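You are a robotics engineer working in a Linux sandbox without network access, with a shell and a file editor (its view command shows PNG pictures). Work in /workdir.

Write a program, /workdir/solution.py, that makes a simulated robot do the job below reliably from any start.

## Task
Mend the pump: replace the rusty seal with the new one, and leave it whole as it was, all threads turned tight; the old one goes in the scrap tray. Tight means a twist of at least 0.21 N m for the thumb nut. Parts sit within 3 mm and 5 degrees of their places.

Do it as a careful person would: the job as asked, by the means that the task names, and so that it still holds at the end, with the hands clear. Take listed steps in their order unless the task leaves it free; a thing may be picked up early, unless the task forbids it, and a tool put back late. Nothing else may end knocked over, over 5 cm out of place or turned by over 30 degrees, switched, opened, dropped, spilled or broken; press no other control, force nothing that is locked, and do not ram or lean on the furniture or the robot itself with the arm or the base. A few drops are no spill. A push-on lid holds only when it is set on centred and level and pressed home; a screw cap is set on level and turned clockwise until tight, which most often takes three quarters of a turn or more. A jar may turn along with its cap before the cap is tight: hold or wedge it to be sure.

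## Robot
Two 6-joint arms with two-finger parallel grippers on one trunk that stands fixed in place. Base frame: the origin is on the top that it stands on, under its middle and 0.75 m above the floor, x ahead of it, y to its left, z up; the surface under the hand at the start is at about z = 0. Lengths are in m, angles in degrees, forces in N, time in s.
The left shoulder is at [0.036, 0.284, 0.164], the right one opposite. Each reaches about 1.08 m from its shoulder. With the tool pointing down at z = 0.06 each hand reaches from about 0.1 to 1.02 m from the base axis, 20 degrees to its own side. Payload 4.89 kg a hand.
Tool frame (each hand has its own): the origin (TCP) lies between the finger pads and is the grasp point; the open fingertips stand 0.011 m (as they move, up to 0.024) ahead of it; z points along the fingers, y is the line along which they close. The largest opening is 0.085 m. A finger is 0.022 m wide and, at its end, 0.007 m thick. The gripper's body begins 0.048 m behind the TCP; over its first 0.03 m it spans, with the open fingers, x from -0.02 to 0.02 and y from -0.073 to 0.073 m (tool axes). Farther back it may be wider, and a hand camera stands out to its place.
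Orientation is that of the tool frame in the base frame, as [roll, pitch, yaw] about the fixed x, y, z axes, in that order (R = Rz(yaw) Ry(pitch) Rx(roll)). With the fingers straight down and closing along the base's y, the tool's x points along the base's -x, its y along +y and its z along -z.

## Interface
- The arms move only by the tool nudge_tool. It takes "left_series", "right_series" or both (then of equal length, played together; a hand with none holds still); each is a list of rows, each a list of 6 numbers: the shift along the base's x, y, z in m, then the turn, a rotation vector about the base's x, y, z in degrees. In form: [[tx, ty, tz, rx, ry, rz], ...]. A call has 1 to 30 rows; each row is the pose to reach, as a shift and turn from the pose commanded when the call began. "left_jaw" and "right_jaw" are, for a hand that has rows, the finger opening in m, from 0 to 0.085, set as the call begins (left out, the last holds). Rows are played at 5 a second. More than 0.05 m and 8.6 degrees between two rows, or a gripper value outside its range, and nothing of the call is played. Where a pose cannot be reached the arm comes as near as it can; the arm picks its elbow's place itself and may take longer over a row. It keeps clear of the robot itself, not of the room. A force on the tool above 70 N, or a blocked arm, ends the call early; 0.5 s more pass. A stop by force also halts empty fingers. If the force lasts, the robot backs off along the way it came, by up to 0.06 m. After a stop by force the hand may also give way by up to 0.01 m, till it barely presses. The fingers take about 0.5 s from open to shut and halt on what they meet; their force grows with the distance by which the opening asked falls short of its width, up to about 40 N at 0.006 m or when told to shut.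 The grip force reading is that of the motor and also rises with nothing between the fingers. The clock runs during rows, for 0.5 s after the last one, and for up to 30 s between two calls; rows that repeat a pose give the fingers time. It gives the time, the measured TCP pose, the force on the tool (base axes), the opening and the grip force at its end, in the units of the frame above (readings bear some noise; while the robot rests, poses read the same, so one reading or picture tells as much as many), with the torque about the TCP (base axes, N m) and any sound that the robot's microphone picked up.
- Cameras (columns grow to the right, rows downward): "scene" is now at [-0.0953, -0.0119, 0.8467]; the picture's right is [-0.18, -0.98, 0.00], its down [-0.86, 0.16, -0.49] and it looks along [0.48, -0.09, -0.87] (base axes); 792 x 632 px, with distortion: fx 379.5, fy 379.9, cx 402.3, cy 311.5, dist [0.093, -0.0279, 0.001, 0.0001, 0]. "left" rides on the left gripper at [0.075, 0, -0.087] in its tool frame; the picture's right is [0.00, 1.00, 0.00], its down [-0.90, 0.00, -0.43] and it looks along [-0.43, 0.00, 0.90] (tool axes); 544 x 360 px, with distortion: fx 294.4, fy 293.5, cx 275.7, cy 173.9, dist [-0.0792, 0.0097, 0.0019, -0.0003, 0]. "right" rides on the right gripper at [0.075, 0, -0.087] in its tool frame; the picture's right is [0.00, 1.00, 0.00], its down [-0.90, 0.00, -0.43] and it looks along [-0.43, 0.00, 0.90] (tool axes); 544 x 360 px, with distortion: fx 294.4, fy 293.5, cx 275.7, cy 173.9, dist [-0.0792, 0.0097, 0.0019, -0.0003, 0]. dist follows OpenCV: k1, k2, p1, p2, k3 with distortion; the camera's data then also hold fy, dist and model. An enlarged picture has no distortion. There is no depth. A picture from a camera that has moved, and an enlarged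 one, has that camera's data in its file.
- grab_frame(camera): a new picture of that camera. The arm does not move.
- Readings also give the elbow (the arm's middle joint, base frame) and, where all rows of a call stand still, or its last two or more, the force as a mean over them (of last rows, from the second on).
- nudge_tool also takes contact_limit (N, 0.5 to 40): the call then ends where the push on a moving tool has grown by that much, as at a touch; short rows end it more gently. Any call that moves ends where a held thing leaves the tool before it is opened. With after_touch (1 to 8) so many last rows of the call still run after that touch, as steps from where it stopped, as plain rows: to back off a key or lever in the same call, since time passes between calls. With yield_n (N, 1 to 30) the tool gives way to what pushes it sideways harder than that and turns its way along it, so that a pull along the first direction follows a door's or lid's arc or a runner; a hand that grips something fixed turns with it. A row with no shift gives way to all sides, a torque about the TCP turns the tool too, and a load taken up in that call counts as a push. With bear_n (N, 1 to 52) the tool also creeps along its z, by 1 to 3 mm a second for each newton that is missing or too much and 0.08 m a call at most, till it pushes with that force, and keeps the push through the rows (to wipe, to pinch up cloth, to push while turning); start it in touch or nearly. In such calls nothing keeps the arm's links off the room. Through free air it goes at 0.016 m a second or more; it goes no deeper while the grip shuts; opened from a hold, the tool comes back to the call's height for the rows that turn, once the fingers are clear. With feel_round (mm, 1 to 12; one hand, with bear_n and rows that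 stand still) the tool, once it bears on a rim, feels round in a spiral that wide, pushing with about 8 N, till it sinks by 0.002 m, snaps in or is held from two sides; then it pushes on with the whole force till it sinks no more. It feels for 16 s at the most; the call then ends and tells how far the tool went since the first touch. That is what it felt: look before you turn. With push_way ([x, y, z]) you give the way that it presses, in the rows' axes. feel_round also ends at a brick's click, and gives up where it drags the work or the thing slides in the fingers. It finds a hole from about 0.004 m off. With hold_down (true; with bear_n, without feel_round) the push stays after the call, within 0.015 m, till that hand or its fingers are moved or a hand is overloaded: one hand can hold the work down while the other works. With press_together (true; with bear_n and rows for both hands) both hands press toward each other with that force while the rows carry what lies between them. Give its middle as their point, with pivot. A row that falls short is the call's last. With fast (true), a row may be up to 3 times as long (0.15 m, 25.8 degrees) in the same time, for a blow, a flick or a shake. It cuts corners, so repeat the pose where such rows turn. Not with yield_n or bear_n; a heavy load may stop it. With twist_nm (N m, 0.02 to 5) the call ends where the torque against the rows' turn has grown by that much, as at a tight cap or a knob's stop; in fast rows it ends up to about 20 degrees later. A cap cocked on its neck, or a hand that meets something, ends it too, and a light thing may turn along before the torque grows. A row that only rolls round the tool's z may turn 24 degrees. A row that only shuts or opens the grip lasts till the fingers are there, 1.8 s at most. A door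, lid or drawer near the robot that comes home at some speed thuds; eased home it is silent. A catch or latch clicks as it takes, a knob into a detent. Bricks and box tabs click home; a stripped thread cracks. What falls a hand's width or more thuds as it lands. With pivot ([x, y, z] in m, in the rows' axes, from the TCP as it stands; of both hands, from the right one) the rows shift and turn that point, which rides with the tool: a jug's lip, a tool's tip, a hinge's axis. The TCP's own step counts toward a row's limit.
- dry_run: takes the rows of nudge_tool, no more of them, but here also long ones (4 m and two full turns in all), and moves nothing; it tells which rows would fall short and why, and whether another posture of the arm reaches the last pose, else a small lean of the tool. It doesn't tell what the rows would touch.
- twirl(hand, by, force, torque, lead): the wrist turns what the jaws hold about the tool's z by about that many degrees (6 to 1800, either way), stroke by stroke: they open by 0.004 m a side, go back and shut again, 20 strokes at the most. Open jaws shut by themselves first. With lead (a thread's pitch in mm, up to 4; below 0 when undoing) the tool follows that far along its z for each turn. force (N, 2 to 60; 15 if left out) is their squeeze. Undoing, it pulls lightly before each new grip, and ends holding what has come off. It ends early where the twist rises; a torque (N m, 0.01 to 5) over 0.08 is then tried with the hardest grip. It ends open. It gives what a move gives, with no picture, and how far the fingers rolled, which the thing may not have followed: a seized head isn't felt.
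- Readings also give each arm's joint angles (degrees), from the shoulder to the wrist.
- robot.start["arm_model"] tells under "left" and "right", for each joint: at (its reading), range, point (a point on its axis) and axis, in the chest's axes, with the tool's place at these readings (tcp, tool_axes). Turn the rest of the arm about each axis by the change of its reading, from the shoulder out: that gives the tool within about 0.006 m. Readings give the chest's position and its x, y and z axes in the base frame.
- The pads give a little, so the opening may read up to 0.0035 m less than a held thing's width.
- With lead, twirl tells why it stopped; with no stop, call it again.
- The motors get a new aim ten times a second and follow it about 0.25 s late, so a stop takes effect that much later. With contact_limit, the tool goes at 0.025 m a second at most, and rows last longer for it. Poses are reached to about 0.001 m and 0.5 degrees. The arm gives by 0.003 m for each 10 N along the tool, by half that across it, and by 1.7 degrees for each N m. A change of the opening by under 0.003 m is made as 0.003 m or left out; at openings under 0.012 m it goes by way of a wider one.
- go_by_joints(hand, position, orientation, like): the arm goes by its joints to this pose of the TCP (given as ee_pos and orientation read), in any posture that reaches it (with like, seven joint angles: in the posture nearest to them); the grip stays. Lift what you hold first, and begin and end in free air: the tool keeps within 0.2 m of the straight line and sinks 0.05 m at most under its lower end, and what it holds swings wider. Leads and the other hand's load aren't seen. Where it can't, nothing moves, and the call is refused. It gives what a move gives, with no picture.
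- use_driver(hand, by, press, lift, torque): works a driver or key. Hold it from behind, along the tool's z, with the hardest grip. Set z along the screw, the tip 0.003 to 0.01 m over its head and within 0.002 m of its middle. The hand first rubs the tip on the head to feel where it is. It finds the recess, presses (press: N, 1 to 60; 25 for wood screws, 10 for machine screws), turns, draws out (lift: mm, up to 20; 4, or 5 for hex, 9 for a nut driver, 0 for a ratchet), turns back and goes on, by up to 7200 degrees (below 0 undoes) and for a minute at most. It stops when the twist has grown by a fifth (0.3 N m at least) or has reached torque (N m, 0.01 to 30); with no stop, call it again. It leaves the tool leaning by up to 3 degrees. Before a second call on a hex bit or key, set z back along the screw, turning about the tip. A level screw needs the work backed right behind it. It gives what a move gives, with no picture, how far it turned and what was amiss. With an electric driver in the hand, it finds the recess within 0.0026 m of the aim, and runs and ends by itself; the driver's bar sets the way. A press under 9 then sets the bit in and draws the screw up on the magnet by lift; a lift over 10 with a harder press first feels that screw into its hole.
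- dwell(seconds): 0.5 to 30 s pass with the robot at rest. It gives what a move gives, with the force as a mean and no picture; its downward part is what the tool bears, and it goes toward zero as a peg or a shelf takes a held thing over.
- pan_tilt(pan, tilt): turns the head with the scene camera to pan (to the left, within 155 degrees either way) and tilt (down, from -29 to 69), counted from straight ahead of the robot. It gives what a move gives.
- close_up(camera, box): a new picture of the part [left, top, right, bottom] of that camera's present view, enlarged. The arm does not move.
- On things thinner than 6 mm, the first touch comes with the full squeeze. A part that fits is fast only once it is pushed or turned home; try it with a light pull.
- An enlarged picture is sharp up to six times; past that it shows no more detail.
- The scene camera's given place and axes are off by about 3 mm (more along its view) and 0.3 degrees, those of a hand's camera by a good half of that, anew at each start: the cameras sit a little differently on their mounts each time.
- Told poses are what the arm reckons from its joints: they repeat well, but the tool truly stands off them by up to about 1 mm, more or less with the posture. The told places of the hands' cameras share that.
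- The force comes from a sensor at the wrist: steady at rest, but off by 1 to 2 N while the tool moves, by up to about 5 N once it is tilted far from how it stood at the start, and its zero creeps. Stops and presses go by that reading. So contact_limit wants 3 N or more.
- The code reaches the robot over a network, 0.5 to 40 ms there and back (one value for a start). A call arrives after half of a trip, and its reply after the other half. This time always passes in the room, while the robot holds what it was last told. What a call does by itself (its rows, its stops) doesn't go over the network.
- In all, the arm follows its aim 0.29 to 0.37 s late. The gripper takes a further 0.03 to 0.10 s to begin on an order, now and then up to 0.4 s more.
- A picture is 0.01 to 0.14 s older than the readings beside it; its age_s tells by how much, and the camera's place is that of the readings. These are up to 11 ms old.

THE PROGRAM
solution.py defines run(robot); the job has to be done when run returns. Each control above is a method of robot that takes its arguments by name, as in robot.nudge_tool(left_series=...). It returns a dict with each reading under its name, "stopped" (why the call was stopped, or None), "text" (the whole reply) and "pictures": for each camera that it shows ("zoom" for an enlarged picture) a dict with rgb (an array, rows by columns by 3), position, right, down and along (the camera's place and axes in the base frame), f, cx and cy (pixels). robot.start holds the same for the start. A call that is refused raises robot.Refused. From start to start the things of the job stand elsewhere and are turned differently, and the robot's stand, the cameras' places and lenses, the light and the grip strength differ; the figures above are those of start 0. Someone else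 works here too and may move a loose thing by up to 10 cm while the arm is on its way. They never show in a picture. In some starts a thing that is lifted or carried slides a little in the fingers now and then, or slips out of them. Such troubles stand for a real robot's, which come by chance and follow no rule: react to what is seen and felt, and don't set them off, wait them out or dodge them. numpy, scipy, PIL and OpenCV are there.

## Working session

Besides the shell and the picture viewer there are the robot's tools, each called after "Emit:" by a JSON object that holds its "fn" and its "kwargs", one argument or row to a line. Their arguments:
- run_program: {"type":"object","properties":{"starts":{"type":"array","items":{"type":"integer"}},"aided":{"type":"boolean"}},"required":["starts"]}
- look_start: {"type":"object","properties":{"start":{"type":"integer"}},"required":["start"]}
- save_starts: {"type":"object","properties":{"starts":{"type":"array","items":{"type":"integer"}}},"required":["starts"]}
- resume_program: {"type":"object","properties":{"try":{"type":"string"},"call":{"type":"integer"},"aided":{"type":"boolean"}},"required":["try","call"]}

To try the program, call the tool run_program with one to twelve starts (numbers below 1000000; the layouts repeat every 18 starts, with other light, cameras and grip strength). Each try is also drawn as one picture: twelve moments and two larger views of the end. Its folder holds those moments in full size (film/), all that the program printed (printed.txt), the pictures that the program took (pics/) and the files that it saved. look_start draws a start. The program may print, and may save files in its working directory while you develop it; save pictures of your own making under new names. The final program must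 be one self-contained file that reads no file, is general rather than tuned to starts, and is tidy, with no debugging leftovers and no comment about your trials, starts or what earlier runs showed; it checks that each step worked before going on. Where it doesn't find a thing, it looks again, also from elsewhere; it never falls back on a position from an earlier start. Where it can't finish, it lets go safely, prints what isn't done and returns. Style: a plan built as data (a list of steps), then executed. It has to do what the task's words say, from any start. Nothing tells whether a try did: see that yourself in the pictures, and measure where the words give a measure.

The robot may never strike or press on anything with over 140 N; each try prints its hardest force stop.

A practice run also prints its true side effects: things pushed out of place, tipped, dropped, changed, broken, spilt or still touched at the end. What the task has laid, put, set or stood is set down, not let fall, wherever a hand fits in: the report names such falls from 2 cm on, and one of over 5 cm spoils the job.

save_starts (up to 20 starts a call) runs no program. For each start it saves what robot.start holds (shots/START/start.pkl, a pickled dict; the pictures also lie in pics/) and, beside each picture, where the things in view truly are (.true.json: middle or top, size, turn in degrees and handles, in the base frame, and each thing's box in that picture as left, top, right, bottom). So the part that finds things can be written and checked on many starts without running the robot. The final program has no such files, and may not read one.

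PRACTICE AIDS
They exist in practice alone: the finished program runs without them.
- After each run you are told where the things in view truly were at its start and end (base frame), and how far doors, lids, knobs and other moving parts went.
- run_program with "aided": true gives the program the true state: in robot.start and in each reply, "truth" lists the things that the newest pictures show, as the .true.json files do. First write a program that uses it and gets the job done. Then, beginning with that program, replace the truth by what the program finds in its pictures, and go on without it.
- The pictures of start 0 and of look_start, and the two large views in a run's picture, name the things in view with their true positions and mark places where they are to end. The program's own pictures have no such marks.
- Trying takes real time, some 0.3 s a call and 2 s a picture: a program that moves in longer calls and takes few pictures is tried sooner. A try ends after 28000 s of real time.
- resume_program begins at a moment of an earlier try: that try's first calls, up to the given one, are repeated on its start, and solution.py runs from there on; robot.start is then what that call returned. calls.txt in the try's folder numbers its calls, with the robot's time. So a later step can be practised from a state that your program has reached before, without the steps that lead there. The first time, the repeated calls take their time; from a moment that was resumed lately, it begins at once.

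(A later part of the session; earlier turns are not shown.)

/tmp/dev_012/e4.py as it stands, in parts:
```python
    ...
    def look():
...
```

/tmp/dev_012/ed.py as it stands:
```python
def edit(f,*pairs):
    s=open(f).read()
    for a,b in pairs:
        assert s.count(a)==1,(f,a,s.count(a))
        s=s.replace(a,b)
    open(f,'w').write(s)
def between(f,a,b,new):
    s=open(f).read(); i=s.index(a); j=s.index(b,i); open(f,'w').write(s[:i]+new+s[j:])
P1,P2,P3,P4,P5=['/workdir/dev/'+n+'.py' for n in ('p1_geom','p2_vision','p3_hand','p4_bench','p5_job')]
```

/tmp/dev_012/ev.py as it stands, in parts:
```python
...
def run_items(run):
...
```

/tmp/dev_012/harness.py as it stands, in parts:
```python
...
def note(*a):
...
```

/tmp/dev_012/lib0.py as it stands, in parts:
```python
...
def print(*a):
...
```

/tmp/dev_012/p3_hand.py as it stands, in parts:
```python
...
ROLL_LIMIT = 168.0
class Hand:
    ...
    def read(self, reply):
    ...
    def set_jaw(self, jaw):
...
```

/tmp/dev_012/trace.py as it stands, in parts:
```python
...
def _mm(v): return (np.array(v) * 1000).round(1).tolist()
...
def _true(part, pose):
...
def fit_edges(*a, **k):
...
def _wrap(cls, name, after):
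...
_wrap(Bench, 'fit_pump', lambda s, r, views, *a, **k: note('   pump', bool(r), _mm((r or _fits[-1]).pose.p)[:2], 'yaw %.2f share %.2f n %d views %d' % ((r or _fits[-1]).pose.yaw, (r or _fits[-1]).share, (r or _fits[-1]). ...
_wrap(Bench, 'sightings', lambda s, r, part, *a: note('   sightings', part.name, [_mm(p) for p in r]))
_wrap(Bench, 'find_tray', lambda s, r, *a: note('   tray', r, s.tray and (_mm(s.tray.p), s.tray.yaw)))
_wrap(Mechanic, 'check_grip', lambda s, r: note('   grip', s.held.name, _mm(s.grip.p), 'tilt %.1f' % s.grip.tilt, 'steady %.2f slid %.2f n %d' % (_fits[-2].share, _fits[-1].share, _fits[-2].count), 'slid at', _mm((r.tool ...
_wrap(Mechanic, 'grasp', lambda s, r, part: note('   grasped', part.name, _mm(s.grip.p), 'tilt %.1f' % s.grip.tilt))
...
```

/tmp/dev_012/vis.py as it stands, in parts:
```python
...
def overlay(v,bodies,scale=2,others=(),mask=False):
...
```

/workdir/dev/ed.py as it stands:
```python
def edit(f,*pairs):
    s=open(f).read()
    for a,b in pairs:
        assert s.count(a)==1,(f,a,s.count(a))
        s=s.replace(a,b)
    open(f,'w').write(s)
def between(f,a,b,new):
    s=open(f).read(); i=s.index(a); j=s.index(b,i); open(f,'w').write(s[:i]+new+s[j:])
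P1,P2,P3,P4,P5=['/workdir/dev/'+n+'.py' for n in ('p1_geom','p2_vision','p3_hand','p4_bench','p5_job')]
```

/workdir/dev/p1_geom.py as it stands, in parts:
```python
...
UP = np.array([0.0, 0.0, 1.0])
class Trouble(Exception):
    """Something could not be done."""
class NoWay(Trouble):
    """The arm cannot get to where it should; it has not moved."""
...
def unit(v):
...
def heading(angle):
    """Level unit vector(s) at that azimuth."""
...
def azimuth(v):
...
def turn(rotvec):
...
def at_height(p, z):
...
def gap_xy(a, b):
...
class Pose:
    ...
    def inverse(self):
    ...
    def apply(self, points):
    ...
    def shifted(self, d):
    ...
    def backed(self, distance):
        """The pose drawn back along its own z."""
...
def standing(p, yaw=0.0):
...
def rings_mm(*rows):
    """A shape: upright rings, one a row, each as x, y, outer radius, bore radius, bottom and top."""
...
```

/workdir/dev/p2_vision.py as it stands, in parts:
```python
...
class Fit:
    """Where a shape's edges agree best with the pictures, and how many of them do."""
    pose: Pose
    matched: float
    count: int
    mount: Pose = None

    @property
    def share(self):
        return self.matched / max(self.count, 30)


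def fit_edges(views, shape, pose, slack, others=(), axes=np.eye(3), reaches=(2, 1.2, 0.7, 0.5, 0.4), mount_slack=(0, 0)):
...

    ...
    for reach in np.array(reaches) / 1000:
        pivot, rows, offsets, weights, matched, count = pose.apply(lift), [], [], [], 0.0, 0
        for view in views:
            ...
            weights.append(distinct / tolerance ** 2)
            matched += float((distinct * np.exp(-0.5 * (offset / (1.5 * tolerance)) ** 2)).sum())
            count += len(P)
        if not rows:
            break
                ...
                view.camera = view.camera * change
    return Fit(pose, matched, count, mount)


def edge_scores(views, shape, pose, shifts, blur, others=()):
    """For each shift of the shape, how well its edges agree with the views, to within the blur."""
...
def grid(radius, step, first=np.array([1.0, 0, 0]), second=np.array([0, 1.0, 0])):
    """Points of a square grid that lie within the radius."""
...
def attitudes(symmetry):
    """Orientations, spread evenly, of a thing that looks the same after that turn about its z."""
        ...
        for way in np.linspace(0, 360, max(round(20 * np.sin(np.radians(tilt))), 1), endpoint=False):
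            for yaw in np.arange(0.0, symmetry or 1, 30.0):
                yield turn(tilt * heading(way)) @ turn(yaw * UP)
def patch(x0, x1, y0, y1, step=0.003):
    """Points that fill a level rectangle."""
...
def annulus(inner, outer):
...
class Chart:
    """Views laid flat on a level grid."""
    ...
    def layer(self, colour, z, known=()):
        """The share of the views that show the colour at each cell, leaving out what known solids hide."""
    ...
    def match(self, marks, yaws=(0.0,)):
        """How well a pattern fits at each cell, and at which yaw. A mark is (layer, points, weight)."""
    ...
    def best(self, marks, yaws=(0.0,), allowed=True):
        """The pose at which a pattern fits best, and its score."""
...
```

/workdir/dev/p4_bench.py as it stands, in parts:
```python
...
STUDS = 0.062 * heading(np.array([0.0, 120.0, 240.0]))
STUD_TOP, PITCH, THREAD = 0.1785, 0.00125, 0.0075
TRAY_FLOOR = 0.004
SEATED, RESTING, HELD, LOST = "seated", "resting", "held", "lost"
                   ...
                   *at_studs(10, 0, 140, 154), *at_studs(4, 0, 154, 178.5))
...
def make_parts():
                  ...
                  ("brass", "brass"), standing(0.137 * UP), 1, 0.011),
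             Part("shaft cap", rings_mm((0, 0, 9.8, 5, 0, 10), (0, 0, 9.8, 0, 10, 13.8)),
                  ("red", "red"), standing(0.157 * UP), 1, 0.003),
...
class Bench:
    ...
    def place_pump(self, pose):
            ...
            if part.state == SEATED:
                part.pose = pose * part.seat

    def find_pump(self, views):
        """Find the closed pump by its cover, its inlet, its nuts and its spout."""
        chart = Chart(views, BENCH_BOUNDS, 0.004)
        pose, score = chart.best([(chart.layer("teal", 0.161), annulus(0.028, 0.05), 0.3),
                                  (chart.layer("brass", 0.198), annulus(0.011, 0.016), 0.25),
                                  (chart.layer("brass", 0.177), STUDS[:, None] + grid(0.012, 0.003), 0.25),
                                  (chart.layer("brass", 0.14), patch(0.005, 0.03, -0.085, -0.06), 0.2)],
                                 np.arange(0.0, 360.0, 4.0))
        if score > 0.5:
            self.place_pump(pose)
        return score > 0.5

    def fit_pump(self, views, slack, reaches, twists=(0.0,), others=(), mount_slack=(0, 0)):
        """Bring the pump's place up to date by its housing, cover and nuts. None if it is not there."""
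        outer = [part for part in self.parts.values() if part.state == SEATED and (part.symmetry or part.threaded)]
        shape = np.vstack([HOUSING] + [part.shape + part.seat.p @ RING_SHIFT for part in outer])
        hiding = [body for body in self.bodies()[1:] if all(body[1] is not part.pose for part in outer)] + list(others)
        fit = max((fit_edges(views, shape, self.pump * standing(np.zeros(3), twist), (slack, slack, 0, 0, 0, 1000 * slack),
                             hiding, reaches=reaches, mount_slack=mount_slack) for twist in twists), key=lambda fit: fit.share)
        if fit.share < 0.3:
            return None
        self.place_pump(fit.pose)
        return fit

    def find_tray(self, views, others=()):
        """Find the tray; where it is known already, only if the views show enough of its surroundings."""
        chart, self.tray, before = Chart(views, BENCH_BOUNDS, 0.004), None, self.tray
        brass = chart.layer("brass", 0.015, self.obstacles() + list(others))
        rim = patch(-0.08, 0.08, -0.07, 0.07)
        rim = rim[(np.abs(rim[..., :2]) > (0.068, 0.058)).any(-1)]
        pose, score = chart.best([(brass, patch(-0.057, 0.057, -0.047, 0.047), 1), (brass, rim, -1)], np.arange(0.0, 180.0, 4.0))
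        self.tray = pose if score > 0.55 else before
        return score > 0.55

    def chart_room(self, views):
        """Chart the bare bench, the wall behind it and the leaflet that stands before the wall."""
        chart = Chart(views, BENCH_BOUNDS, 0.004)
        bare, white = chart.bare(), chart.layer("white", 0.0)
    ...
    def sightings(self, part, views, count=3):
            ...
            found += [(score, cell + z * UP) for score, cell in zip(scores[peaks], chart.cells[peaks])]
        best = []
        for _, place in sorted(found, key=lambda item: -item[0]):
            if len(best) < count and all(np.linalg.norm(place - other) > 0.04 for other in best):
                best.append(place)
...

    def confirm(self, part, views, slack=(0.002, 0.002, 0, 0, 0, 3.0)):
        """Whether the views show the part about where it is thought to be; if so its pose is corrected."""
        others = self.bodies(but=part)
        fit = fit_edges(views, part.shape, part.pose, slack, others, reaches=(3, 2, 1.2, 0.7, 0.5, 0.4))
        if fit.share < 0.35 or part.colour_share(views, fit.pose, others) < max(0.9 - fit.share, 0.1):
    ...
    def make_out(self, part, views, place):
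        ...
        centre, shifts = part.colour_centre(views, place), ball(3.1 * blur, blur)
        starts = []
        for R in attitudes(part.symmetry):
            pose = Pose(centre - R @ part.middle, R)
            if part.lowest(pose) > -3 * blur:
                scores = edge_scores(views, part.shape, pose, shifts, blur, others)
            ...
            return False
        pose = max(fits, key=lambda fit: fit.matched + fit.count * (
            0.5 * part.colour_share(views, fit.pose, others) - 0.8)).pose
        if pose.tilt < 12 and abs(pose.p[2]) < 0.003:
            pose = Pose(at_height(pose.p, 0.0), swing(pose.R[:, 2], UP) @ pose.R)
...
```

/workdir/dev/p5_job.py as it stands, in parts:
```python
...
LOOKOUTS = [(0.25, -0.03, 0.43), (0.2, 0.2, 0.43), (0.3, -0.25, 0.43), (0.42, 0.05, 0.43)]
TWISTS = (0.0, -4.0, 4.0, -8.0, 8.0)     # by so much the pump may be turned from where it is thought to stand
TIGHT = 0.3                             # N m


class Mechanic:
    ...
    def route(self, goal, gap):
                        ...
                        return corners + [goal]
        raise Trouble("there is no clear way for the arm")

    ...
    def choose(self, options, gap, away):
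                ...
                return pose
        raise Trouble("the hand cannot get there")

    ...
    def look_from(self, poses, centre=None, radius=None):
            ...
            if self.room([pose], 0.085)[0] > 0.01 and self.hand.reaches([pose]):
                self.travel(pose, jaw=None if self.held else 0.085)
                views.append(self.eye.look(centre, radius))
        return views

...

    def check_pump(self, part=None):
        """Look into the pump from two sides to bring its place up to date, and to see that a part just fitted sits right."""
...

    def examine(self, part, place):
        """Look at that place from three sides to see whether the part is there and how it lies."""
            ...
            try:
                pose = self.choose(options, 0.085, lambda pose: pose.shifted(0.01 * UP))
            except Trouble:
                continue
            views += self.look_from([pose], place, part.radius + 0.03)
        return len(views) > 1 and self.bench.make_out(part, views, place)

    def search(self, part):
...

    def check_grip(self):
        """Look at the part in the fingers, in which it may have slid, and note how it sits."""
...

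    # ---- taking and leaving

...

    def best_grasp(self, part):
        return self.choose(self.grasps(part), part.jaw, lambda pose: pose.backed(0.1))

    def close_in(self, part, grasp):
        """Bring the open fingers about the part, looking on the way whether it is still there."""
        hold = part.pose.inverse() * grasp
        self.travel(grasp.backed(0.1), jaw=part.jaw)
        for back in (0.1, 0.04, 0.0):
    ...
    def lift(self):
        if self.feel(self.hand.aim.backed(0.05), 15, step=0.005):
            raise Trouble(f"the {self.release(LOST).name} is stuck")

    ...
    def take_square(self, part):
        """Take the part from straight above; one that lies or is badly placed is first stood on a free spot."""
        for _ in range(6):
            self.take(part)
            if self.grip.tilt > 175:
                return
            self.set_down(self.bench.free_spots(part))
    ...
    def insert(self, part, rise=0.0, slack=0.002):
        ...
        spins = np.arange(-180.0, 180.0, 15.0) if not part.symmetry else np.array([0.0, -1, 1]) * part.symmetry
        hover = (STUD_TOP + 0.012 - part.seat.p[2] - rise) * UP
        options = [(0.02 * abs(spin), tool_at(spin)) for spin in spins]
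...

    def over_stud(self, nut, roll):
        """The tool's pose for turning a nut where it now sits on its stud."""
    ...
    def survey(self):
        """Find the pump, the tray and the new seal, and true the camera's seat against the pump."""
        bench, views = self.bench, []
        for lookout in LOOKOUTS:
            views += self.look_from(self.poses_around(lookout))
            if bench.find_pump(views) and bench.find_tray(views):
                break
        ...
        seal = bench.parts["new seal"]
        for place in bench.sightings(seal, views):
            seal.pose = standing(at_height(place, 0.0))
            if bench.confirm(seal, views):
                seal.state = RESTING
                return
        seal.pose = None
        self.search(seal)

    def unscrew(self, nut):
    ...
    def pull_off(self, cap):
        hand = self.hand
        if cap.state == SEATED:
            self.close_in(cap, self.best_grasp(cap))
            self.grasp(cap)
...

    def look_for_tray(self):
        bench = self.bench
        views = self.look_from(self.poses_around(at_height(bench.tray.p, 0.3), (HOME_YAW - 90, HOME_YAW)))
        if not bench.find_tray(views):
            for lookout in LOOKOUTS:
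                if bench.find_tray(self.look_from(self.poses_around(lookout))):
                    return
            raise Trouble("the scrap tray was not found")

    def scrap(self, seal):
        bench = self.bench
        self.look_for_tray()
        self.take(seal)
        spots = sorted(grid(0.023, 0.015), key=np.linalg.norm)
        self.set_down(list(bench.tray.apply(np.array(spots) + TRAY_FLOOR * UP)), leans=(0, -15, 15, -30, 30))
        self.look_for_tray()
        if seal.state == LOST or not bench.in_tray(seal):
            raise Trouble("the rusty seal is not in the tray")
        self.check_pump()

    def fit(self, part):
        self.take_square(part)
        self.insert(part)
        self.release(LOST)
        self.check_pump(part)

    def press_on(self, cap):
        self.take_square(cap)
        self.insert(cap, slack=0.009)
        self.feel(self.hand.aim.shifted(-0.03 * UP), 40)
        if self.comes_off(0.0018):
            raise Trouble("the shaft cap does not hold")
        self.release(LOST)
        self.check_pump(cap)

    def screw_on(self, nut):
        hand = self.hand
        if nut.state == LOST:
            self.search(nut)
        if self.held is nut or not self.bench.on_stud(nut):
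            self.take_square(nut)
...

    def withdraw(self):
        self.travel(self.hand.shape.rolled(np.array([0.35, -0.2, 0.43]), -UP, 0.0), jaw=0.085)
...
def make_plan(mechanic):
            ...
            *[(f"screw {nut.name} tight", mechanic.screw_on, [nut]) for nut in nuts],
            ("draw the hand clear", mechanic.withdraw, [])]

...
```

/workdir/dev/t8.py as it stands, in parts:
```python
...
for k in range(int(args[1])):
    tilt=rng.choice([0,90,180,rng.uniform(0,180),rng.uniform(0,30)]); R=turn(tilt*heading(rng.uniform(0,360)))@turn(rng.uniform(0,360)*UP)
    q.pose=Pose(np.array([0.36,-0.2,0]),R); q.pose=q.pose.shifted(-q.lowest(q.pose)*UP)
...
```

```bash
cd /workdir; sed -i 's/tilt=rng.choice(\[0,90,180,rng.uniform(0,180),rng.uniform(0,30)\])/tilt=[90,rng.uniform(5,30),rng.uniform(60,120),rng.uniform(120,180)][k%4]/' dev/t8.py
(python dev/t8.py "new seal" 8; python dev/t8.py "nut 1" 6; python dev/t8.py "cover" 4) > /tmp/a.txt 2>&1 & (python dev/t8.py "shaft cap" 6;  python dev/t8.py impeller 4; python dev/t8.py diffuser 4) >/tmp/b.txt 2>&1; wait; cat /tmp/a.txt /tmp/b.txt | awk '{printf "%s | ", $0} NR%2==0{print ""}'
cat > /tmp/t.py <<'EOF'
exec(open('/workdir/dev/ev.py').read())
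for run in ('012_start2','012_start21','012_start14','012_start5'):
    view,items=run_items(run)
    for i,(k,l) in enumerate(items):
        if 'sightings' in l or 'PRINT' in l or (l.startswith('   confirm') and i>3 and all('chose' in items[i-j][1] for j in (1,2,3))): print(run,k,l[:150])
EOF
python /tmp/t.py
```

```text
new seal tilt  90 True err 0.0 mm 0.2 deg share 0.90 5s  | new seal tilt  20 True err 0.0 mm 0.2 deg share 0.91 4s  | 
new seal tilt 101 True err 0.0 mm 0.1 deg share 0.88 4s  | new seal tilt 144 True err 0.1 mm 0.1 deg share 0.84 3s  | 
new seal tilt  90 True err 0.0 mm 0.3 deg share 0.89 4s  | new seal tilt  10 False err 2.2 mm 10.0 deg share 0.32 4s BAD | 
new seal tilt  75 True err 0.0 mm 0.1 deg share 0.88 4s  | new seal tilt 131 True err 0.1 mm 0.3 deg share 0.83 4s  | 
nut 1 tilt  90 True err 0.0 mm 0.1 deg share 0.88 4s  | nut 1 tilt  20 True err 0.0 mm 0.1 deg share 0.93 4s  | 
nut 1 tilt 101 True err 0.0 mm 0.0 deg share 0.88 4s  | nut 1 tilt 144 True err 0.0 mm 0.0 deg share 0.90 4s  | 
nut 1 tilt  90 True err 0.1 mm 0.3 deg share 0.83 4s  | nut 1 tilt  10 False err 1.6 mm 10.0 deg share 0.28 4s BAD | 
cover tilt  90 True err 0.1 mm 0.0 deg share 0.79 21s  | cover tilt  20 True err 0.1 mm 0.0 deg share 0.86 11s  | 
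cover tilt 101 True err 0.0 mm 0.0 deg share 0.78 21s  | cover tilt 144 True err 0.1 mm 0.0 deg share 0.83 15s  | 
shaft cap tilt  90 True err 0.0 mm 0.1 deg share 0.95 3s  | shaft cap tilt  20 True err 0.0 mm 0.1 deg share 0.96 3s  | 
shaft cap tilt 101 True err 0.0 mm 0.2 deg share 0.92 3s  | shaft cap tilt 144 True err 0.0 mm 0.1 deg share 0.93 3s  | 
shaft cap tilt  90 True err 0.0 mm 0.1 deg share 0.86 3s  | shaft cap tilt  10 False err 1.7 mm 10.0 deg share 0.25 3s BAD | 
impeller tilt  90 True err 0.1 mm 0.0 deg share 0.91 5s  | impeller tilt  20 True err 0.1 mm 0.0 deg share 0.90 3s  | 
impeller tilt 101 True err 0.1 mm 0.0 deg share 0.91 5s  | impeller tilt 144 True err 0.1 mm 0.0 deg share 0.94 3s  | 
diffuser tilt  90 True err 0.0 mm 0.0 deg share 0.88 5s  | diffuser tilt  20 True err 0.0 mm 0.0 deg share 0.89 3s  | 
diffuser tilt 101 True err 0.0 mm 0.0 deg share 0.90 5s  | diffuser tilt 144 True err 0.1 mm 0.0 deg share 0.94 4s  | 
012_start2 10    sightings new seal [[89.5, 171.5, 10.0], [635.5, -254.5, 10.0], [-189.5, 597.5, 10.0]]
012_start2 10    SLOW sightings 8
012_start2 107 PRINT fit the cover: the cover slipped out of the fingers
012_start2 111    sightings cover [[482.5, -53.5, 10.0], [155.5, -83.5, 10.0], [572.5, -284.5, 10.0]]
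012_start2 114    confirm cover True [487.5, -53.3, 0.0] tilt 0.0 yaw -0.4 share 0.75 n 1992 col 0.77 TRUE [0.497, -0.053, 0.022] tilt 0 yaw -90.0
012_start2 160 PRINT The pump is mended.
012_start21 10    sightings new seal [[344.5, 207.5, 10.0], [59.5, -521.5, 10.0], [-90.5, 465.5, 10.0]]
012_start21 20 PRINT unscrew nut 2: the nut 2 slipped out of the fingers
012_start21 24    sightings nut 2 [[548.5, -224.5, 10.0], [164.1, 203.0, 186.0], [200.1, 89.0, 168.0]]
012_start21 28    confirm nut 2 True [163.7, 203.5, 168.7] tilt 1.2 yaw 0.0 share 0.82 n 303 col 0.87 TRUE [0.164, 0.204, 0.177] tilt 0 yaw 98.0
012_start21 151 PRINT The pump is mended.
012_start14 10    sightings new seal [[-0.5, -194.5, 10.0], [53.5, -527.5, 10.0], [578.5, -350.5, 10.0]]
012_start14 69 PRINT put the rusty seal in the scrap tray: the fingers did not get hold of the rusty seal
012_start14 75    sightings rusty seal [[144.0, -0.5, 134.0], [296.5, -35.5, 10.0], [98.5, -581.5, 10.0]]
012_start14 78    confirm rusty seal True [144.5, 0.4, 124.7] tilt 0.7 yaw -0.0 share 0.77 n 410 col 0.57 TRUE [0.145, 0.0, 0.131] tilt 0 yaw -90.0
012_start14 82 PRINT put the rusty seal in the scrap tray: the fingers did not get hold of the rusty seal
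012_start14 88    sightings rusty seal [[144.0, -0.5, 134.0], [101.5, -581.5, 10.0], [296.5, -35.5, 10.0]]
012_start14 91    confirm rusty seal True [144.6, 0.6, 124.9] tilt 0.4 yaw 0.0 share 0.80 n 413 col 0.58 TRUE [0.145, 0.0, 0.131] tilt 0 yaw -90.0
012_start14 95 PRINT put the rusty seal in the scrap tray: the fingers did not get hold of the rusty seal
012_start5 10    sightings new seal [[32.5, -203.5, 10.0], [71.5, -491.5, 10.0], [629.5, -260.5, 10.0]]
012_start5 146 PRINT The pump is mended.
```

```bash
cd /workdir; cat > /tmp/e2.py <<'EOF'
exec(open('/workdir/dev/ed.py').read())
edit(P4,('if pose.tilt < 12 and abs(pose.p[2]) < 0.003:','if pose.tilt < 5 and abs(pose.p[2]) < 0.002:'),
('rings_mm((0, 0, 9.8, 5, 0, 10), (0, 0, 9.8, 0, 10, 13.8))','rings_mm((0, 0, 9.6, 5, 0, 10), (0, 0, 9.6, 0, 10, 13.8))'),
('''        best = []
        for _, place in sorted(found, key=lambda item: -item[0]):
''','''        best, last = [], self.pump.p if part.pose is None else part.pose.p
        for _, place in sorted(found, key=lambda item: gap_xy(item[1], last) - item[0]):
'''))
between(P4,'    def find_pump(self','    def find_tray','''    def find_pump(self, views):
        """Find the pump by its top and its spout and, unless its cover is off, by its inlet and its nuts."""
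        chart = Chart(views, BENCH_BOUNDS, 0.004)
        spout = (chart.layer("brass", 0.14), patch(0.005, 0.03, -0.085, -0.06))
        if self.parts["cover"].state in (SEATED, LOST):
            marks = [(chart.layer("teal", 0.161), annulus(0.028, 0.05), 0.3), (*spout, 0.2),
                     (chart.layer("brass", 0.198), annulus(0.011, 0.016), 0.25),
                     (chart.layer("brass", 0.177), STUDS[:, None] + grid(0.012, 0.003), 0.25)]
        else:
            teal = chart.layer("teal", 0.154)
            marks = [(teal, annulus(0.045, 0.053), 0.4), (teal, STUDS[:, None] + annulus(0.005, 0.01), 0.3), (*spout, 0.3)]
        pose, score = chart.best(marks, np.arange(0.0, 360.0, 4.0))
        if score > 0.5:
            self.place_pump(pose)
        return score > 0.5

    def fit_pump(self, views, slack, reaches, twists=(0.0,), others=(), mount_slack=(0, 0)):
        """Bring the pump's place up to date by its housing, cover and nuts. None unless every view shows it there."""
        outer = [part for part in self.parts.values() if part.state == SEATED and (part.symmetry or part.threaded)]
        shape = np.vstack([HOUSING] + [part.shape + part.seat.p @ RING_SHIFT for part in outer])
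        hiding = [body for body in self.bodies()[1:] if all(body[1] is not part.pose for part in outer)] + list(others)
        fit = max((fit_edges(views, shape, self.pump * standing(np.zeros(3), twist), (slack, slack, 0, 0, 0, 1000 * slack),
                             hiding, reaches=reaches, mount_slack=mount_slack) for twist in twists), key=lambda fit: fit.share)
        if fit.worst < 0.33:
            return None
        self.place_pump(fit.pose)
        return fit

    def fit_stud(self, nut, view, others):
        """Bring the pump's place up to date by the nut's stud alone, as the cover has some play on it."""
        seat = self.pump * nut.seat
        fit = fit_edges([view], rings_mm((0, 0, 4, 0, 0, 1000 * (STUD_TOP - seat.p[2]))), seat, (0.0006, 0.0006, 0, 0, 0, 0),
                        self.bodies()[1:] + others, reaches=(1.5, 1.0, 0.7, 0.5, 0.4))
        if fit.share > 0.4:
            self.place_pump(self.pump.shifted(fit.pose.p - seat.p))

''')
edit(P2,('''    """Where a shape's edges agree best with the pictures, and how many of them do."""
    pose: Pose
    matched: float
    count: int
    mount: Pose = None

    @property
    def share(self):
        return self.matched / max(self.count, 30)
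''','''    """Where a shape's edges agree best with the pictures, and how many of them do in each."""
    pose: Pose
    matched: list
    counts: list
    mount: Pose

    @property
    def share(self):
        return sum(self.matched) / max(sum(self.counts), 30)

    @property
    def worst(self):
        """The share in the view that agrees least, of those that show a good part of the shape."""
        return min([self.share] + [m / n for m, n in zip(self.matched, self.counts) if n > 0.5 * max(self.counts)])
'''),
('pivot, rows, offsets, weights, matched, count = pose.apply(lift), [], [], [], 0.0, 0','pivot, rows, offsets, weights, matched, counts = pose.apply(lift), [], [], [], [], []'),
('''            matched += float((distinct * np.exp(-0.5 * (offset / (1.5 * tolerance)) ** 2)).sum())
            count += len(P)
''','''            matched.append(float((distinct * np.exp(-0.5 * (offset / (1.5 * tolerance)) ** 2)).sum()))
            counts.append(len(P))
'''),('return Fit(pose, matched, count, mount)','return Fit(pose, matched, counts, mount)'))
edit(P4,('''key=lambda fit: fit.matched + fit.count * (
            0.5 * part.colour_share(views, fit.pose, others) - 0.8)).pose''','''key=lambda fit: sum(fit.counts) * (
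            fit.share + 0.5 * part.colour_share(views, fit.pose, others) - 0.8)).pose'''))
EOF
python /tmp/e2.py; sed -i 's/\.count\b\([^(s]\)/.count_\1/g; s/f\.count_/sum(f.counts)/g; s/(r or _fits\[-1\])\.count_/sum((r or _fits[-1]).counts)/g; s/_fits\[-2\]\.count_/sum(_fits[-2].counts)/g' dev/trace.py; grep -n "count" dev/trace.py | cut -c1-260
cat > /tmp/t.py <<'EOF'
exec(open('/workdir/dev/ev.py').read())
import time
def bench_for(items,upto):
    b=Bench()
    for k,l in items:
        m=re.match(r'   pump True (\[.*?\]) yaw (\S+)',l)
        if m and k<=upto: b.place_pump(standing(np.r_[np.array(eval(m[1]))/1000,0],float(m[2])))
    return b
for run,ks,name,place,gone in (('012_start2',(112,113,114),'cover',(482.5,-53.5,10),[]),('012_start21',(26,27,28),'nut 2',(164.1,203,186),['nut 1']),('012_start14',(76,77,78),'rusty seal',(144,-.5,134),['nut 1','nut 2','nut 3','cover','diffuser','shaft cap','impeller'])):
    view,items=run_items(run); b=bench_for(items,ks[0])
    for n in gone+[name]: b.parts[n].state=LOST
    t=time.time(); p=b.parts[name]; print(run,name,b.make_out(p,[view(k) for k in ks],np.array(place)/1000),(p.pose.p*1000).round(1),round(p.pose.tilt,1),round(time.time()-t))
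# stud fits in hover views, and find_pump on the open pump
for run in ('012_start2','012_start0','012_start5','012_start11','012_start21'):
    view,items=run_items(run); step=''
    for i,(k,l) in enumerate(items):
        if l.startswith('STEP'): step=l
        m=re.match(r'   grip (nut \d) (\[.*?\])',l)
        if m and 'tight' in step:
            b=bench_for(items,k); v=view(k); nut=b.parts[m[1]]
            for n in ('nut 1','nut 2','nut 3'): b.parts[n].state=LOST
            p0=b.pump.p; held=v.tool*Pose(np.array(eval(m[2]))/1000,turn([180,0,0]))
            seat=b.pump*nut.seat
            f=fit_edges([v], rings_mm((0, 0, 4, 0, 0, 17.5)), seat, (0.0006, 0.0006, 0, 0, 0, 0), b.bodies()[1:] + [(nut.shape,held)], reaches=(1.5, 1.0, 0.7, 0.5, 0.4))
            print(run,k,m[1],'pump',(p0*1000).round(1)[:2],'shift',((f.pose.p-seat.p)*1000).round(2)[:2],round(f.share,2),f.counts)
            if run=='012_start2' and m[1]=='nut 1' or run=='012_start0': cv2.imwrite(f'/tmp/stud_{run}_{k}.png',overlay(v,[(rings_mm((0, 0, 4, 0, 0, 17.5)),f.pose)],2,[(nut.shape,held)]))
EOF
python /tmp/t.py; ls /tmp/stud*
```

```text
10:    if _said.count(a) >= 3: raise RuntimeError('dev: same trouble thrice')
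29:    f = _fits[-1]; note('   confirm', part.name, r, _mm(f.pose.p), 'tilt %.1f yaw %.1f share %.2f n %d col %.2f' % (f.pose.tilt, f.pose.yaw, f.share, sum(f.counts), part.colour_share(views, f.pose, s.bodies(but=part))), _true(part, f.pose))
31:_wrap(Bench, 'fit_pump', lambda s, r, views, *a, **k: note('   pump', bool(r), _mm((r or _fits[-1]).pose.p)[:2], 'yaw %.2f share %.2f n %d views %d' % ((r or _fits[-1]).pose.yaw, (r or _fits[-1]).share, sum((r or _fits[-1]).counts), len(views)), ('mount %s 
34:_wrap(Mechanic, 'check_grip', lambda s, r: note('   grip', s.held.name, _mm(s.grip.p), 'tilt %.1f' % s.grip.tilt, 'steady %.2f slid %.2f n %d' % (_fits[-2].share, _fits[-1].share, sum(_fits[-2].counts)), 'slid at', _mm((r.tool.inverse() * _fits[-1].pose).p)
012_start2 cover True [487.5 -53.3   0. ] 0.0 5
012_start21 nut 2 True [163.7 203.5 168.7] 1.2 4
012_start14 rusty seal True [144.6   0.4 124.8] 0.5 3
012_start2 126 nut 1 pump [195.1 100.4] shift [ 0.01 -0.45] 0.67 [22]
012_start2 127 nut 1 pump [195.  100.8] shift [ 0.03 -0.33] 0.65 [22]
012_start2 128 nut 1 pump [195.  100.8] shift [ 0.13 -0.34] 0.69 [22]
012_start2 129 nut 1 pump [195.  100.4] shift [-0.  -0.4] 0.67 [22]
012_start2 130 nut 1 pump [194.9 100.4] shift [-0.03 -0.42] 0.65 [22]
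012_start2 140 nut 2 pump [194.9 100.8] shift [-0.02 -0.36] 0.69 [22]
012_start2 141 nut 2 pump [195.  100.9] shift [-0.01 -0.49] 0.66 [22]
012_start2 142 nut 2 pump [194.4 100.7] shift [-0.04 -0.43] 0.68 [22]
012_start2 143 nut 2 pump [195.  100.8] shift [ 0.13 -0.38] 0.78 [26]
012_start2 144 nut 2 pump [194.9 100.9] shift [ 0.02 -0.48] 0.67 [22]
012_start2 145 nut 2 pump [194.9 100.8] shift [ 0.02 -0.43] 0.68 [22]
012_start2 155 nut 3 pump [194.9 100.6] shift [ 0.03 -0.4 ] 0.73 [25]
012_start0 115 nut 1 pump [145.7  99.3] shift [-0.2  -0.11] 0.82 [28]
012_start0 125 nut 2 pump [145.7  98.8] shift [-0.25 -0.04] 0.86 [31]
012_start0 135 nut 3 pump [145.9  99.2] shift [-0.3 -0. ] 0.78 [28]
012_start5 121 nut 1 pump [195.7 100.8] shift [-0.27 -0.34] 0.75 [26]
012_start5 131 nut 2 pump [195.4 101. ] shift [-0.27 -0.37] 0.86 [28]
012_start5 141 nut 3 pump [195.7 100.8] shift [-0.56 -0.1 ] 0.94 [29]
012_start11 115 nut 1 pump [144.9  49.8] shift [-0.02  0.06] 0.91 [29]
012_start11 125 nut 2 pump [145.1  49.9] shift [-0.2  -0.11] 0.86 [28]
012_start11 135 nut 3 pump [145.3  49.6] shift [ 0.03 -0.02] 0.8 [26]
012_start21 126 nut 1 pump [194.8 149.9] shift [ 0.06 -0.2 ] 0.86 [28]
012_start21 136 nut 2 pump [194.6 149.8] shift [-0.05 -0.19] 0.84 [28]
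012_start21 146 nut 3 pump [195.  149.9] shift [-0.1  -0.12] 0.86 [31]
/tmp/stud_012_start0_115.png
/tmp/stud_012_start0_125.png
/tmp/stud_012_start0_135.png
/tmp/stud_012_start2_126.png
/tmp/stud_012_start2_127.png
/tmp/stud_012_start2_128.png
/tmp/stud_012_start2_129.png
/tmp/stud_012_start2_130.png
```

```bash
cd /workdir; python -c "
import cv2,numpy as np
a=cv2.imread('/tmp/stud_012_start2_126.png'); b=cv2.imread('/tmp/stud_012_start0_125.png')
cv2.imwrite('/tmp/s.png',np.hstack([a[100:620,280:820],b[100:620,280:820]]))"; python dev/lg.py 012_start2 "STEP screw nut 1" "STEP screw nut 2" | grep -E "STOP|grip|pump" | cut -c1-140 | head -24
```

```text
   grip nut 1 [-0.2 0.2 27.1] tilt 179.7 steady 0.92 slid 0.92 n 83 slid at [-0.2 0.2 27.2] world [257.6 100.7 190.6] TRUE [0.258 0.101 0.19
   pump True [195.1 100.4] yaw -0.12 share 0.60 n 514 views 1
  #632 t=826 n=13 {cl: 8} | p [0.2569 0.1002 0.204] o[0.3 0.3 28.2] F [-0.6 -0.9 -0.9] T [0.03 -0.04 0.02] gap 0.0261 42.7 q6 -153.1 STOP st
   grip nut 1 [-0.2 0.1 27.1] tilt 179.6 steady 0.92 slid 0.92 n 80 slid at [-0.2 0.1 27.2] world [257.6 101.3 190.2] TRUE [0.258 0.101 0.19
   pump True [195.0 100.8] yaw -0.17 share 0.59 n 512 views 1
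  #639 t=832 n=13 {cl: 8} | p [0.2574 0.1004 0.2047] o[0.5 0.0 28.2] F [-0.8 -0.5 0.0] T [0.01 -0.1 0.02] gap 0.0261 42.9 q6 -153.1 STOP sto
   grip nut 1 [-0.2 0.1 27.1] tilt 179.6 steady 0.92 slid 0.93 n 80 slid at [-0.3 0.1 27.3] world [257.4 101.4 190.2] TRUE [0.258 0.101 0.19
   pump True [195.0 100.8] yaw -0.21 share 0.61 n 513 views 1
  #646 t=839 n=12 {cl: 8} | p [0.2577 0.1007 0.2054] o[0.4 0.2 28.1] F [-1.1 -0.5 -0.3] T [0.04 -0.09 0.02] gap 0.0261 42.8 q6 -153.0 STOP s
   grip nut 1 [-0.2 0.1 27.1] tilt 179.6 steady 0.93 slid 0.94 n 81 slid at [-0.3 0.1 27.3] world [257.4 100.5 190.2] TRUE [0.258 0.101 0.19
   pump True [195.0 100.4] yaw -0.21 share 0.59 n 514 views 1
  #654 t=847 n=13 {cl: 8} | p [0.257 0.1006 0.205] o[0.4 0.2 28.1] F [-0.5 -0.8 0.2] T [0.04 -0.08 0.02] gap 0.0261 42.8 q6 -152.9 STOP stop
   grip nut 1 [-0.2 0.1 27.1] tilt 179.6 steady 0.92 slid 0.92 n 80 slid at [-0.3 0.1 27.3] world [257.4 100.6 189.8] TRUE [0.258 0.101 0.19
   pump True [194.9 100.4] yaw -0.24 share 0.59 n 515 views 1
  #662 t=855 n=13 {cl: 8} | p [0.2567 0.0995 0.1955] o[0.3 0.1 28.1] F [-0.4 -0.3 0.2] T [-0.01 -0.17 0.01] gap 0.0261 42.9 q6 -152.9 STOP s
  #691 t=922 n=29 {'twist_nm': 0.3 jaw: 0.0} | p [0.2569 0.1 0.1878] o[-0.1 0.0 -117.4] F [-0.3 -0.3 0.1] T [0.11 0.18 -0.25] gap 0.0257 42.
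  #694 t=926 n=29 {'twist_nm': 0.3 jaw: 0.0} | p [0.257 0.1 0.1876] o[0.1 0.1 41.7] F [-1.1 -0.2 -0.3] T [-0.01 -0.21 -0.24] gap 0.0281 43.1
  #697 t=929 n=29 {'twist_nm': 0.3 jaw: 0.0} | p [0.257 0.1 0.1876] o[0.1 0.1 39.5] F [-0.2 -0.2 -0.5] T [0.3 0.21 -0.09] gap 0.0277 42.9 q6
  #700 t=933 n=29 {'twist_nm': 0.3 jaw: 0.0} | p [0.2571 0.1 0.1876] o[0.0 0.1 19.0] F [-0.7 0.3 -0.2] T [0.19 -0.2 -0.26] gap 0.0261 42.5 q
   pump True [195.0 100.6] yaw -0.20 share 0.69 n 1954 views 2
```

View /tmp/s.png

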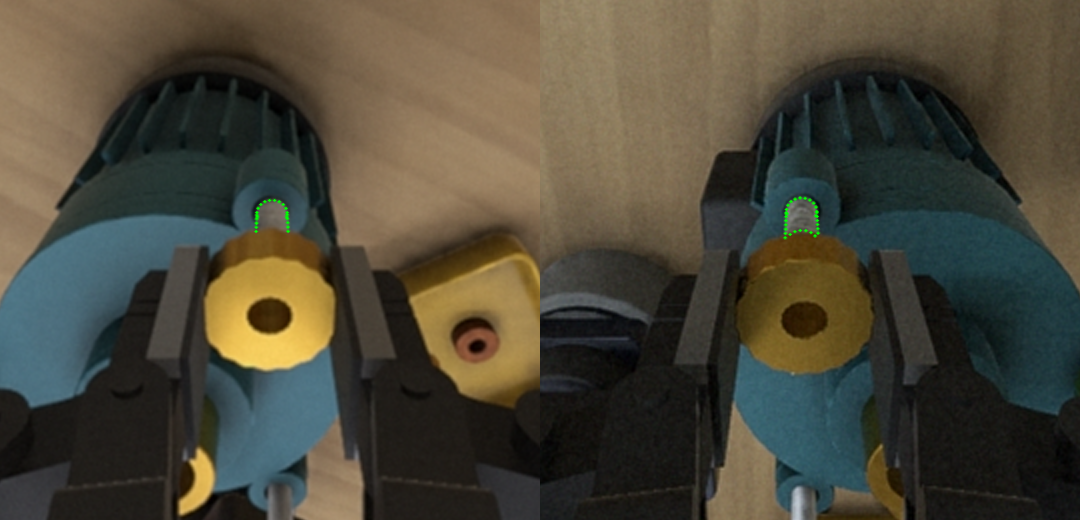

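```bash
cd /workdir; cat > /tmp/e3.py <<'EOF'
exec(open('/workdir/dev/ed.py').read())
edit(P2,('for yaw in np.arange(0.0, symmetry or 1, 30.0):','for yaw in np.arange(-symmetry / 2, symmetry / 2 or 1, 30.0):'))
edit(P4,('''        starts = []
        for R in attitudes(part.symmetry):
            pose = Pose(centre - R @ part.middle, R)
''','''        last, starts = part.pose, []
        for R in attitudes(part.symmetry):
            R = R @ turn((last.yaw if last else 0.0) * UP)
            pose = Pose(centre - R @ part.middle, R)
'''),
('''        part.pose = pose
        return self.confirm(part, views)
''','''        return self.confirm(part, views, pose)
'''),
('''    def confirm(self, part, views, slack=(0.002, 0.002, 0, 0, 0, 3.0)):
        """Whether the views show the part about where it is thought to be; if so its pose is corrected."""
        others = self.bodies(but=part)
        fit = fit_edges(views, part.shape, part.pose, slack,''','''    def confirm(self, part, views, pose=None, slack=(0.002, 0.002, 0, 0, 0, 3.0)):
        """Whether the views show the part about at that pose, or else its last one; if so its pose is corrected."""
        others = self.bodies(but=part)
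        fit = fit_edges(views, part.shape, pose or part.pose, slack,'''))
edit(P5,('raise Trouble("there is no clear way for the arm")','raise NoWay("there is no clear way for the arm")'),
('raise Trouble("the hand cannot get there")','raise NoWay("the hand cannot get there")'),
('''                self.travel(pose, jaw=None if self.held else 0.085)
                views.append(self.eye.look(centre, radius))
''','''                with contextlib.suppress(NoWay):
                    self.travel(pose, jaw=None if self.held else 0.085)
                    views.append(self.eye.look(centre, radius))
'''),
('''            try:
                pose = self.choose(options, 0.085, lambda pose: pose.shifted(0.01 * UP))
            except Trouble:
                continue
            views += self.look_from([pose], place, part.radius + 0.03)
''','''            with contextlib.suppress(NoWay):
                pose = self.choose(options, 0.085, lambda pose: pose.shifted(0.01 * UP))
                views += self.look_from([pose], place, part.radius + 0.03)
'''),
('''TIGHT = 0.3                             # N m
''','''TIGHT, TIGHTEN = 0.22, 0.3              # N m: the twist that a nut has to bear, and the one at which turning stops
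TRIES = 8                               # for each step
'''),
('TWISTS = (0.0, -4.0, 4.0, -8.0, 8.0)     #','TWISTS = (0.0, -4.0, 4.0, -8.0, 8.0)    #'))
between(P5,'    def check_pump(self','    def examine','''    def look_for_pump(self):
        """The pump does not show where it stood: look for it from higher up."""
        bench, before = self.bench, self.bench.pump
        views = self.look_from(self.poses_around(at_height(before.p, LOOKOUTS[0][2])))
        if bench.find_pump(views):
            bench.fit_pump(views, 0.004, (8, 6, 4, 3, 2))
            if bench.fit_pump(self.look_at_pump(0.25, (60, 180, 300)), 0.003, (5, 4, 2, 1.2, 0.7, 0.5, 0.4), TWISTS):
                return
        bench.place_pump(before)

    def check_pump(self, part=None, height=0.225):
        """Look into the pump from two sides to bring its place up to date, and to see that a part just fitted sits right."""
        bench, facing = self.bench, HOME_YAW
        if part:
            part.state, part.pose = SEATED, bench.pump * part.seat
            facing = azimuth(part.pose.p - bench.pump.p) if part.seat.p[:2].any() else facing
        views = self.look_at_pump(height, (facing - 65, facing + 65))
        found = bench.fit_pump(views, 0.002, (4, 2, 1.2, 0.7, 0.5, 0.4), TWISTS)
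        if part and not (found and bench.confirm(part, views, slack=(0.001, 0.001, 0.002, 2.0, 2.0, 1.0)) and bench.is_home(part)):
            part.state = LOST
            raise Trouble(f"the {part.name} does not sit in its place")
        if not found:
            self.look_for_pump()
        bench.place_pump(bench.pump)

    def take_stock(self):
        """After a mishap the pump may have shifted."""
        if self.bench.pump and not self.held:
            self.check_pump(height=0.26)

''')
between(P5,'    def check_grip(self','    # ---- taking and leaving','''    def sits(self, part):
        """Whether the part is in its place in the pump; a lost one is looked for first."""
        if part.state == LOST:
            self.search(part)
            if self.bench.is_home(part):
                part.state = SEATED
        return part.state == SEATED

    def check_grip(self):
        """Look at the part in the fingers and note how it sits; returns the view, and whether the part has slid."""
        part, tool = self.held, self.hand.pose
        view = self.eye.look((tool * self.grip).apply(part.middle + 0.01 * UP), max(part.radius, 0.05) + 0.015)
        pose, axes = view.tool * self.grip, view.tool.R
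        steady = fit_edges([view], part.shape, pose, (0.0003, 0.0002, 0.0002, 0.2, 0.4, 0.4), axes=axes, reaches=(1.2, 0.7, 0.5, 0.4))
        shifts = grid(0.009, 0.001, axes[:, 0], axes[:, 2])
        best = shifts[np.argmax(edge_scores([view], part.shape, pose, shifts, 0.001))]
        free = fit_edges([view], part.shape, pose.shifted(best), (0.002, 0.0003, 0.002, 0.3, 2.0, 1.0), axes=axes)
        # One view tells a shift across the line of sight far better than one along it.
        before, now = pose.apply(part.middle), free.pose.apply(part.middle)
        across = np.linalg.norm(np.cross(now - before, unit(before - view.camera.p)))
        slid = free.share > steady.share + (0.05 if across > 0.001 else 0.22)
        self.grip = view.tool.inverse() * (free if slid else steady).pose
        return view, slid

''')
edit(P5,('''    def best_grasp(self, part):
        return self.choose(self.grasps(part), part.jaw, lambda pose: pose.backed(0.1))
''','''    def best_grasp(self, part):
        try:
            return self.choose(self.grasps(part), part.jaw, lambda pose: pose.backed(0.1))
        except NoWay:
            part.state = LOST
            raise Trouble(f"the fingers cannot get at the {part.name}") from None
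'''),
('''        if self.feel(self.hand.aim.backed(0.05), 15, step=0.005):
''','''        """Lift the held part; in the pump it is drawn straight up, off the shaft or the studs."""
        aim = self.hand.aim
        if self.feel(aim.shifted(0.05 * UP) if aim.p[2] > HOUSING[:, 4].min() else aim.backed(0.05), 15, step=0.005):
'''))
between(P5,'        hover = (STUD_TOP + 0.012','    def over_stud','''        clear = (STUD_TOP + 0.006 - part.seat.p[2] - rise) * UP
        hover = clear + 0.022 * UP
        options = [(0.02 * abs(spin), tool_at(spin)) for spin in spins]
        chosen = self.choose(options, part.jaw, lambda pose: pose.shifted(hover))
        spin = next(spin for spin, (_, pose) in zip(spins, options) if pose is chosen)
        self.travel(tool_at(spin).shifted(hover))
        for aside in [np.zeros(3)] * 2 + list(0.0008 * heading(np.arange(0.0, 360.0, 90.0))):
            view, slid = self.check_grip()
            if slid and part.radius < 0.02:     # too small to tell exactly how it now sits, so it is taken anew
                break
            hiding = [(part.shape, view.tool * self.grip)]
            if part.threaded:
                bench.fit_stud(part, view, hiding)
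            else:
                bench.fit_pump([view], 0.0003, (1.2, 0.7, 0.5, 0.4), others=hiding)
            goal = tool_at(spin).shifted(aside)
            self.go(goal.shifted(clear), step=0.012)
            self.feel(goal.shifted(-0.008 * UP), 8)
            if hand.pose.p[2] - goal.p[2] < slack:
                return
            self.go(goal.shifted(hover), step=0.01)
        self.set_down(bench.free_spots(part))
        raise Trouble(f"the {part.name} did not go into its place")

''')
edit(P5,('''        bench, views = self.bench, []
        for lookout in LOOKOUTS:
''','''        bench, views = self.bench, []
        self.eye.mount = Pose(np.zeros(3))
        for lookout in LOOKOUTS:
'''),
('''        for place in bench.sightings(seal, views):
            seal.pose = standing(at_height(place, 0.0))
            if bench.confirm(seal, views):
                seal.state = RESTING
                return
        seal.pose = None
        self.search(seal)
''','''        if any(bench.confirm(seal, views, standing(at_height(place, 0.0))) for place in bench.sightings(seal, views)):
            seal.state = RESTING
        else:
            self.search(seal)
'''),
('        if cap.state == SEATED:\n','        if self.sits(cap):\n'))
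between(P5,'    def look_for_tray(self','    def withdraw','''    def look_for_tray(self):
        """Bring the tray's place up to date; returns the views that show it."""
        for station in (at_height(self.bench.tray.p, 0.3), *LOOKOUTS):
            views = self.look_from(self.poses_around(station, (HOME_YAW - 90, HOME_YAW, HOME_YAW + 90)))
            if self.bench.find_tray(views):
                return views
        raise Trouble("the scrap tray was not found")

    def in_scrap(self, seal):
        views = self.look_for_tray()
        if seal.state == LOST or seal.state == RESTING and not self.bench.confirm(seal, views):
            seal.state = LOST
            self.search(seal)
        return seal.state == RESTING and self.bench.in_tray(seal)

    def scrap(self, seal):
        if self.in_scrap(seal):
            return
        self.take(seal)
        spots = np.array(sorted(grid(0.023, 0.015), key=np.linalg.norm)) + TRAY_FLOOR * UP
        self.set_down(list(self.bench.tray.apply(spots)), leans=(0, -15, 15, -30, 30))
        if not self.in_scrap(seal):
            raise Trouble("the rusty seal is not in the tray")
        self.check_pump()

    def fit(self, part):
        if self.sits(part):
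            return
        self.take_square(part)
        self.insert(part)
        self.release(LOST)
        self.check_pump(part)

    def press_on(self, cap):
        if self.sits(cap):
            return
        self.take_square(cap)
        self.insert(cap, slack=0.009)
        self.feel(self.hand.aim.shifted(-0.03 * UP), 40)
        if self.comes_off(0.0018):
            self.lift()
            self.set_down(self.bench.free_spots(cap))
            raise Trouble("the shaft cap does not hold")
        self.release(LOST)
        self.check_pump(cap)

    def screw_on(self, nut):
        hand = self.hand
        if nut.state == LOST:
            self.search(nut)
        if self.held is nut or not self.bench.on_stud(nut):
            self.take_square(nut)
            self.insert(nut, rise=THREAD, slack=0.003)
            self.release(RESTING)
            nut.pose = self.bench.pump * nut.seat.shifted(THREAD * UP)
        self.close_in(nut, self.over_stud(nut, -ROLL_LIMIT))
        nut.state = RESTING
        for _ in range(14):
            if nut.pose.p[2] > nut.seat.p[2] + 0.0016:
                self.stroke(nut, ROLL_LIMIT - hand.roll, twist_nm=TIGHTEN)
            else:
                self.stroke(nut, min(ROLL_LIMIT - hand.roll, 280), rate=10.0, twist_nm=TIGHTEN)
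            tight = "torque" in (hand.stopped or "") and abs(hand.torque[2]) > TIGHT
            hand.set_jaw(nut.width + 0.009)
            if tight:
                break
            hand.spin(-ROLL_LIMIT - hand.roll, None)
        self.go(hand.aim.backed(0.05), step=0.015)
        if tight and nut.pose.p[2] > nut.seat.p[2] + 0.002:
            self.unscrew(nut)
            raise Trouble(f"{nut.name} bound on its thread and was taken off again")
        self.check_pump(nut)
        if not tight:
            nut.state = RESTING
            raise Trouble(f"{nut.name} does not get tight")

''')
edit(P5,('''            ("draw the hand clear"''','''            ("see that the rusty seal still lies in the tray", mechanic.scrap, [part["rusty seal"]]),
            ("draw the hand clear"'''),
('''        for _ in range(6):
            try:
                action(*parts)
''','''        for attempt in range(TRIES):
            try:
                if attempt:
                    mechanic.take_stock()
                action(*parts)
'''))
edit('/workdir/dev/trace.py',("note('   grip', s.held.name,","note('   grip', s.held.name, 'SLID' if r[1] else '',"),
("(r.tool.inverse() * _fits[-1].pose)","(r[0].tool.inverse() * _fits[-1].pose)"),("_mm((r.tool * s.grip).p), _true(s.held, r.tool * s.grip)","_mm((r[0].tool * s.grip).p), _true(s.held, r[0].tool * s.grip)"),
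("'yaw %.2f share %.2f n %d views %d' % ((r or _fits[-1]).pose.yaw, (r or _fits[-1]).share,","'yaw %.2f share %.2f worst %.2f n %d views %d' % ((r or _fits[-1]).pose.yaw, (r or _fits[-1]).share, (r or _fits[-1]).worst,"),
("_wrap(Bench, 'sightings'","_wrap(Bench, 'fit_stud', lambda s, r, *a: note('   stud', _mm(s.pump.p)[:2], 'share %.2f' % _fits[-1].share, _fits[-1].counts))\n_wrap(Bench, 'find_pump', lambda s, r, *a: note('   find_pump', r, s.pump and (_mm(s.pump.p), s.pump.yaw)))\n_wrap(Bench, 'sightings'"))
EOF
python /tmp/e3.py; (python dev/mock.py 4 "drop:new seal:1=(0.3,-0.25,0,90)" "slide:nut 2:1=(4,0,0)" "slide:cover:2=(0,0,4)" "move:impeller=45" > /tmp/a.txt 2>&1 &  python dev/mock.py 2 "drop:shaft cap:1=(0.3,0.05,0,180)" "drop:nut 1:1=(0.15,0.0,0,90)" "slide:new seal:1=(0,0,4)" >/tmp/b.txt 2>&1; wait); cat /tmp/a.txt /tmp/b.txt | cut -c1-420
```

```text
fit the new seal: the new seal slipped out of the fingers
screw nut 2 tight: the nut 2 did not go into its place
The pump is mended.
sim 1159 s, real 49 s, 183 pictures unused {}
rusty seal [15.0, -329.9, -121.0] False | new seal [0.0, -0.0, 0.0] False | impeller [-0.1, 0.0, 0.0] False | shaft cap [0.0, -0.1, 0.0] True | diffuser [-0.1, 0.0, 0.0] False | cover [-0.1, -0.0, 0.0] False | nut 1 [0.1, 0.1, 0.0] True | nut 2 [-0.0, 0.1, 0.0] True | nut 3 [0.1, 0.0, 0.0] True
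fit the new seal: the new seal did not go into its place
screw nut 1 tight: the nut 1 slipped out of the fingers
screw nut 1 tight: the nut 1 was not found
or s.pics > _PICS: raise RuntimeError('dev limit')
                                           ^^^^^^^^^^^^^^^^^^^^^^^^^^^^^^^
RuntimeError: dev limit

sim 1462 s, real 174 s, 261 pictures unused {'drop:shaft cap:1': '(0.3,0.05,0,180)'}
rusty seal [-29.0, -182.0, -121.0] False | new seal [-0.0, 0.0, 0.0] False | impeller [-0.1, -0.0, 0.0] False | shaft cap [0.0, 0.0, 0.0] True | diffuser [-0.1, 0.0, 0.0] False | cover [-0.0, 0.0, 0.0] False | nut 1 [-99.3, -102.1, -147.4] False | nut 2 [158.0, -299.7, -161.0] False | nut 3 [230.0, -208.3, -161.0] False
```

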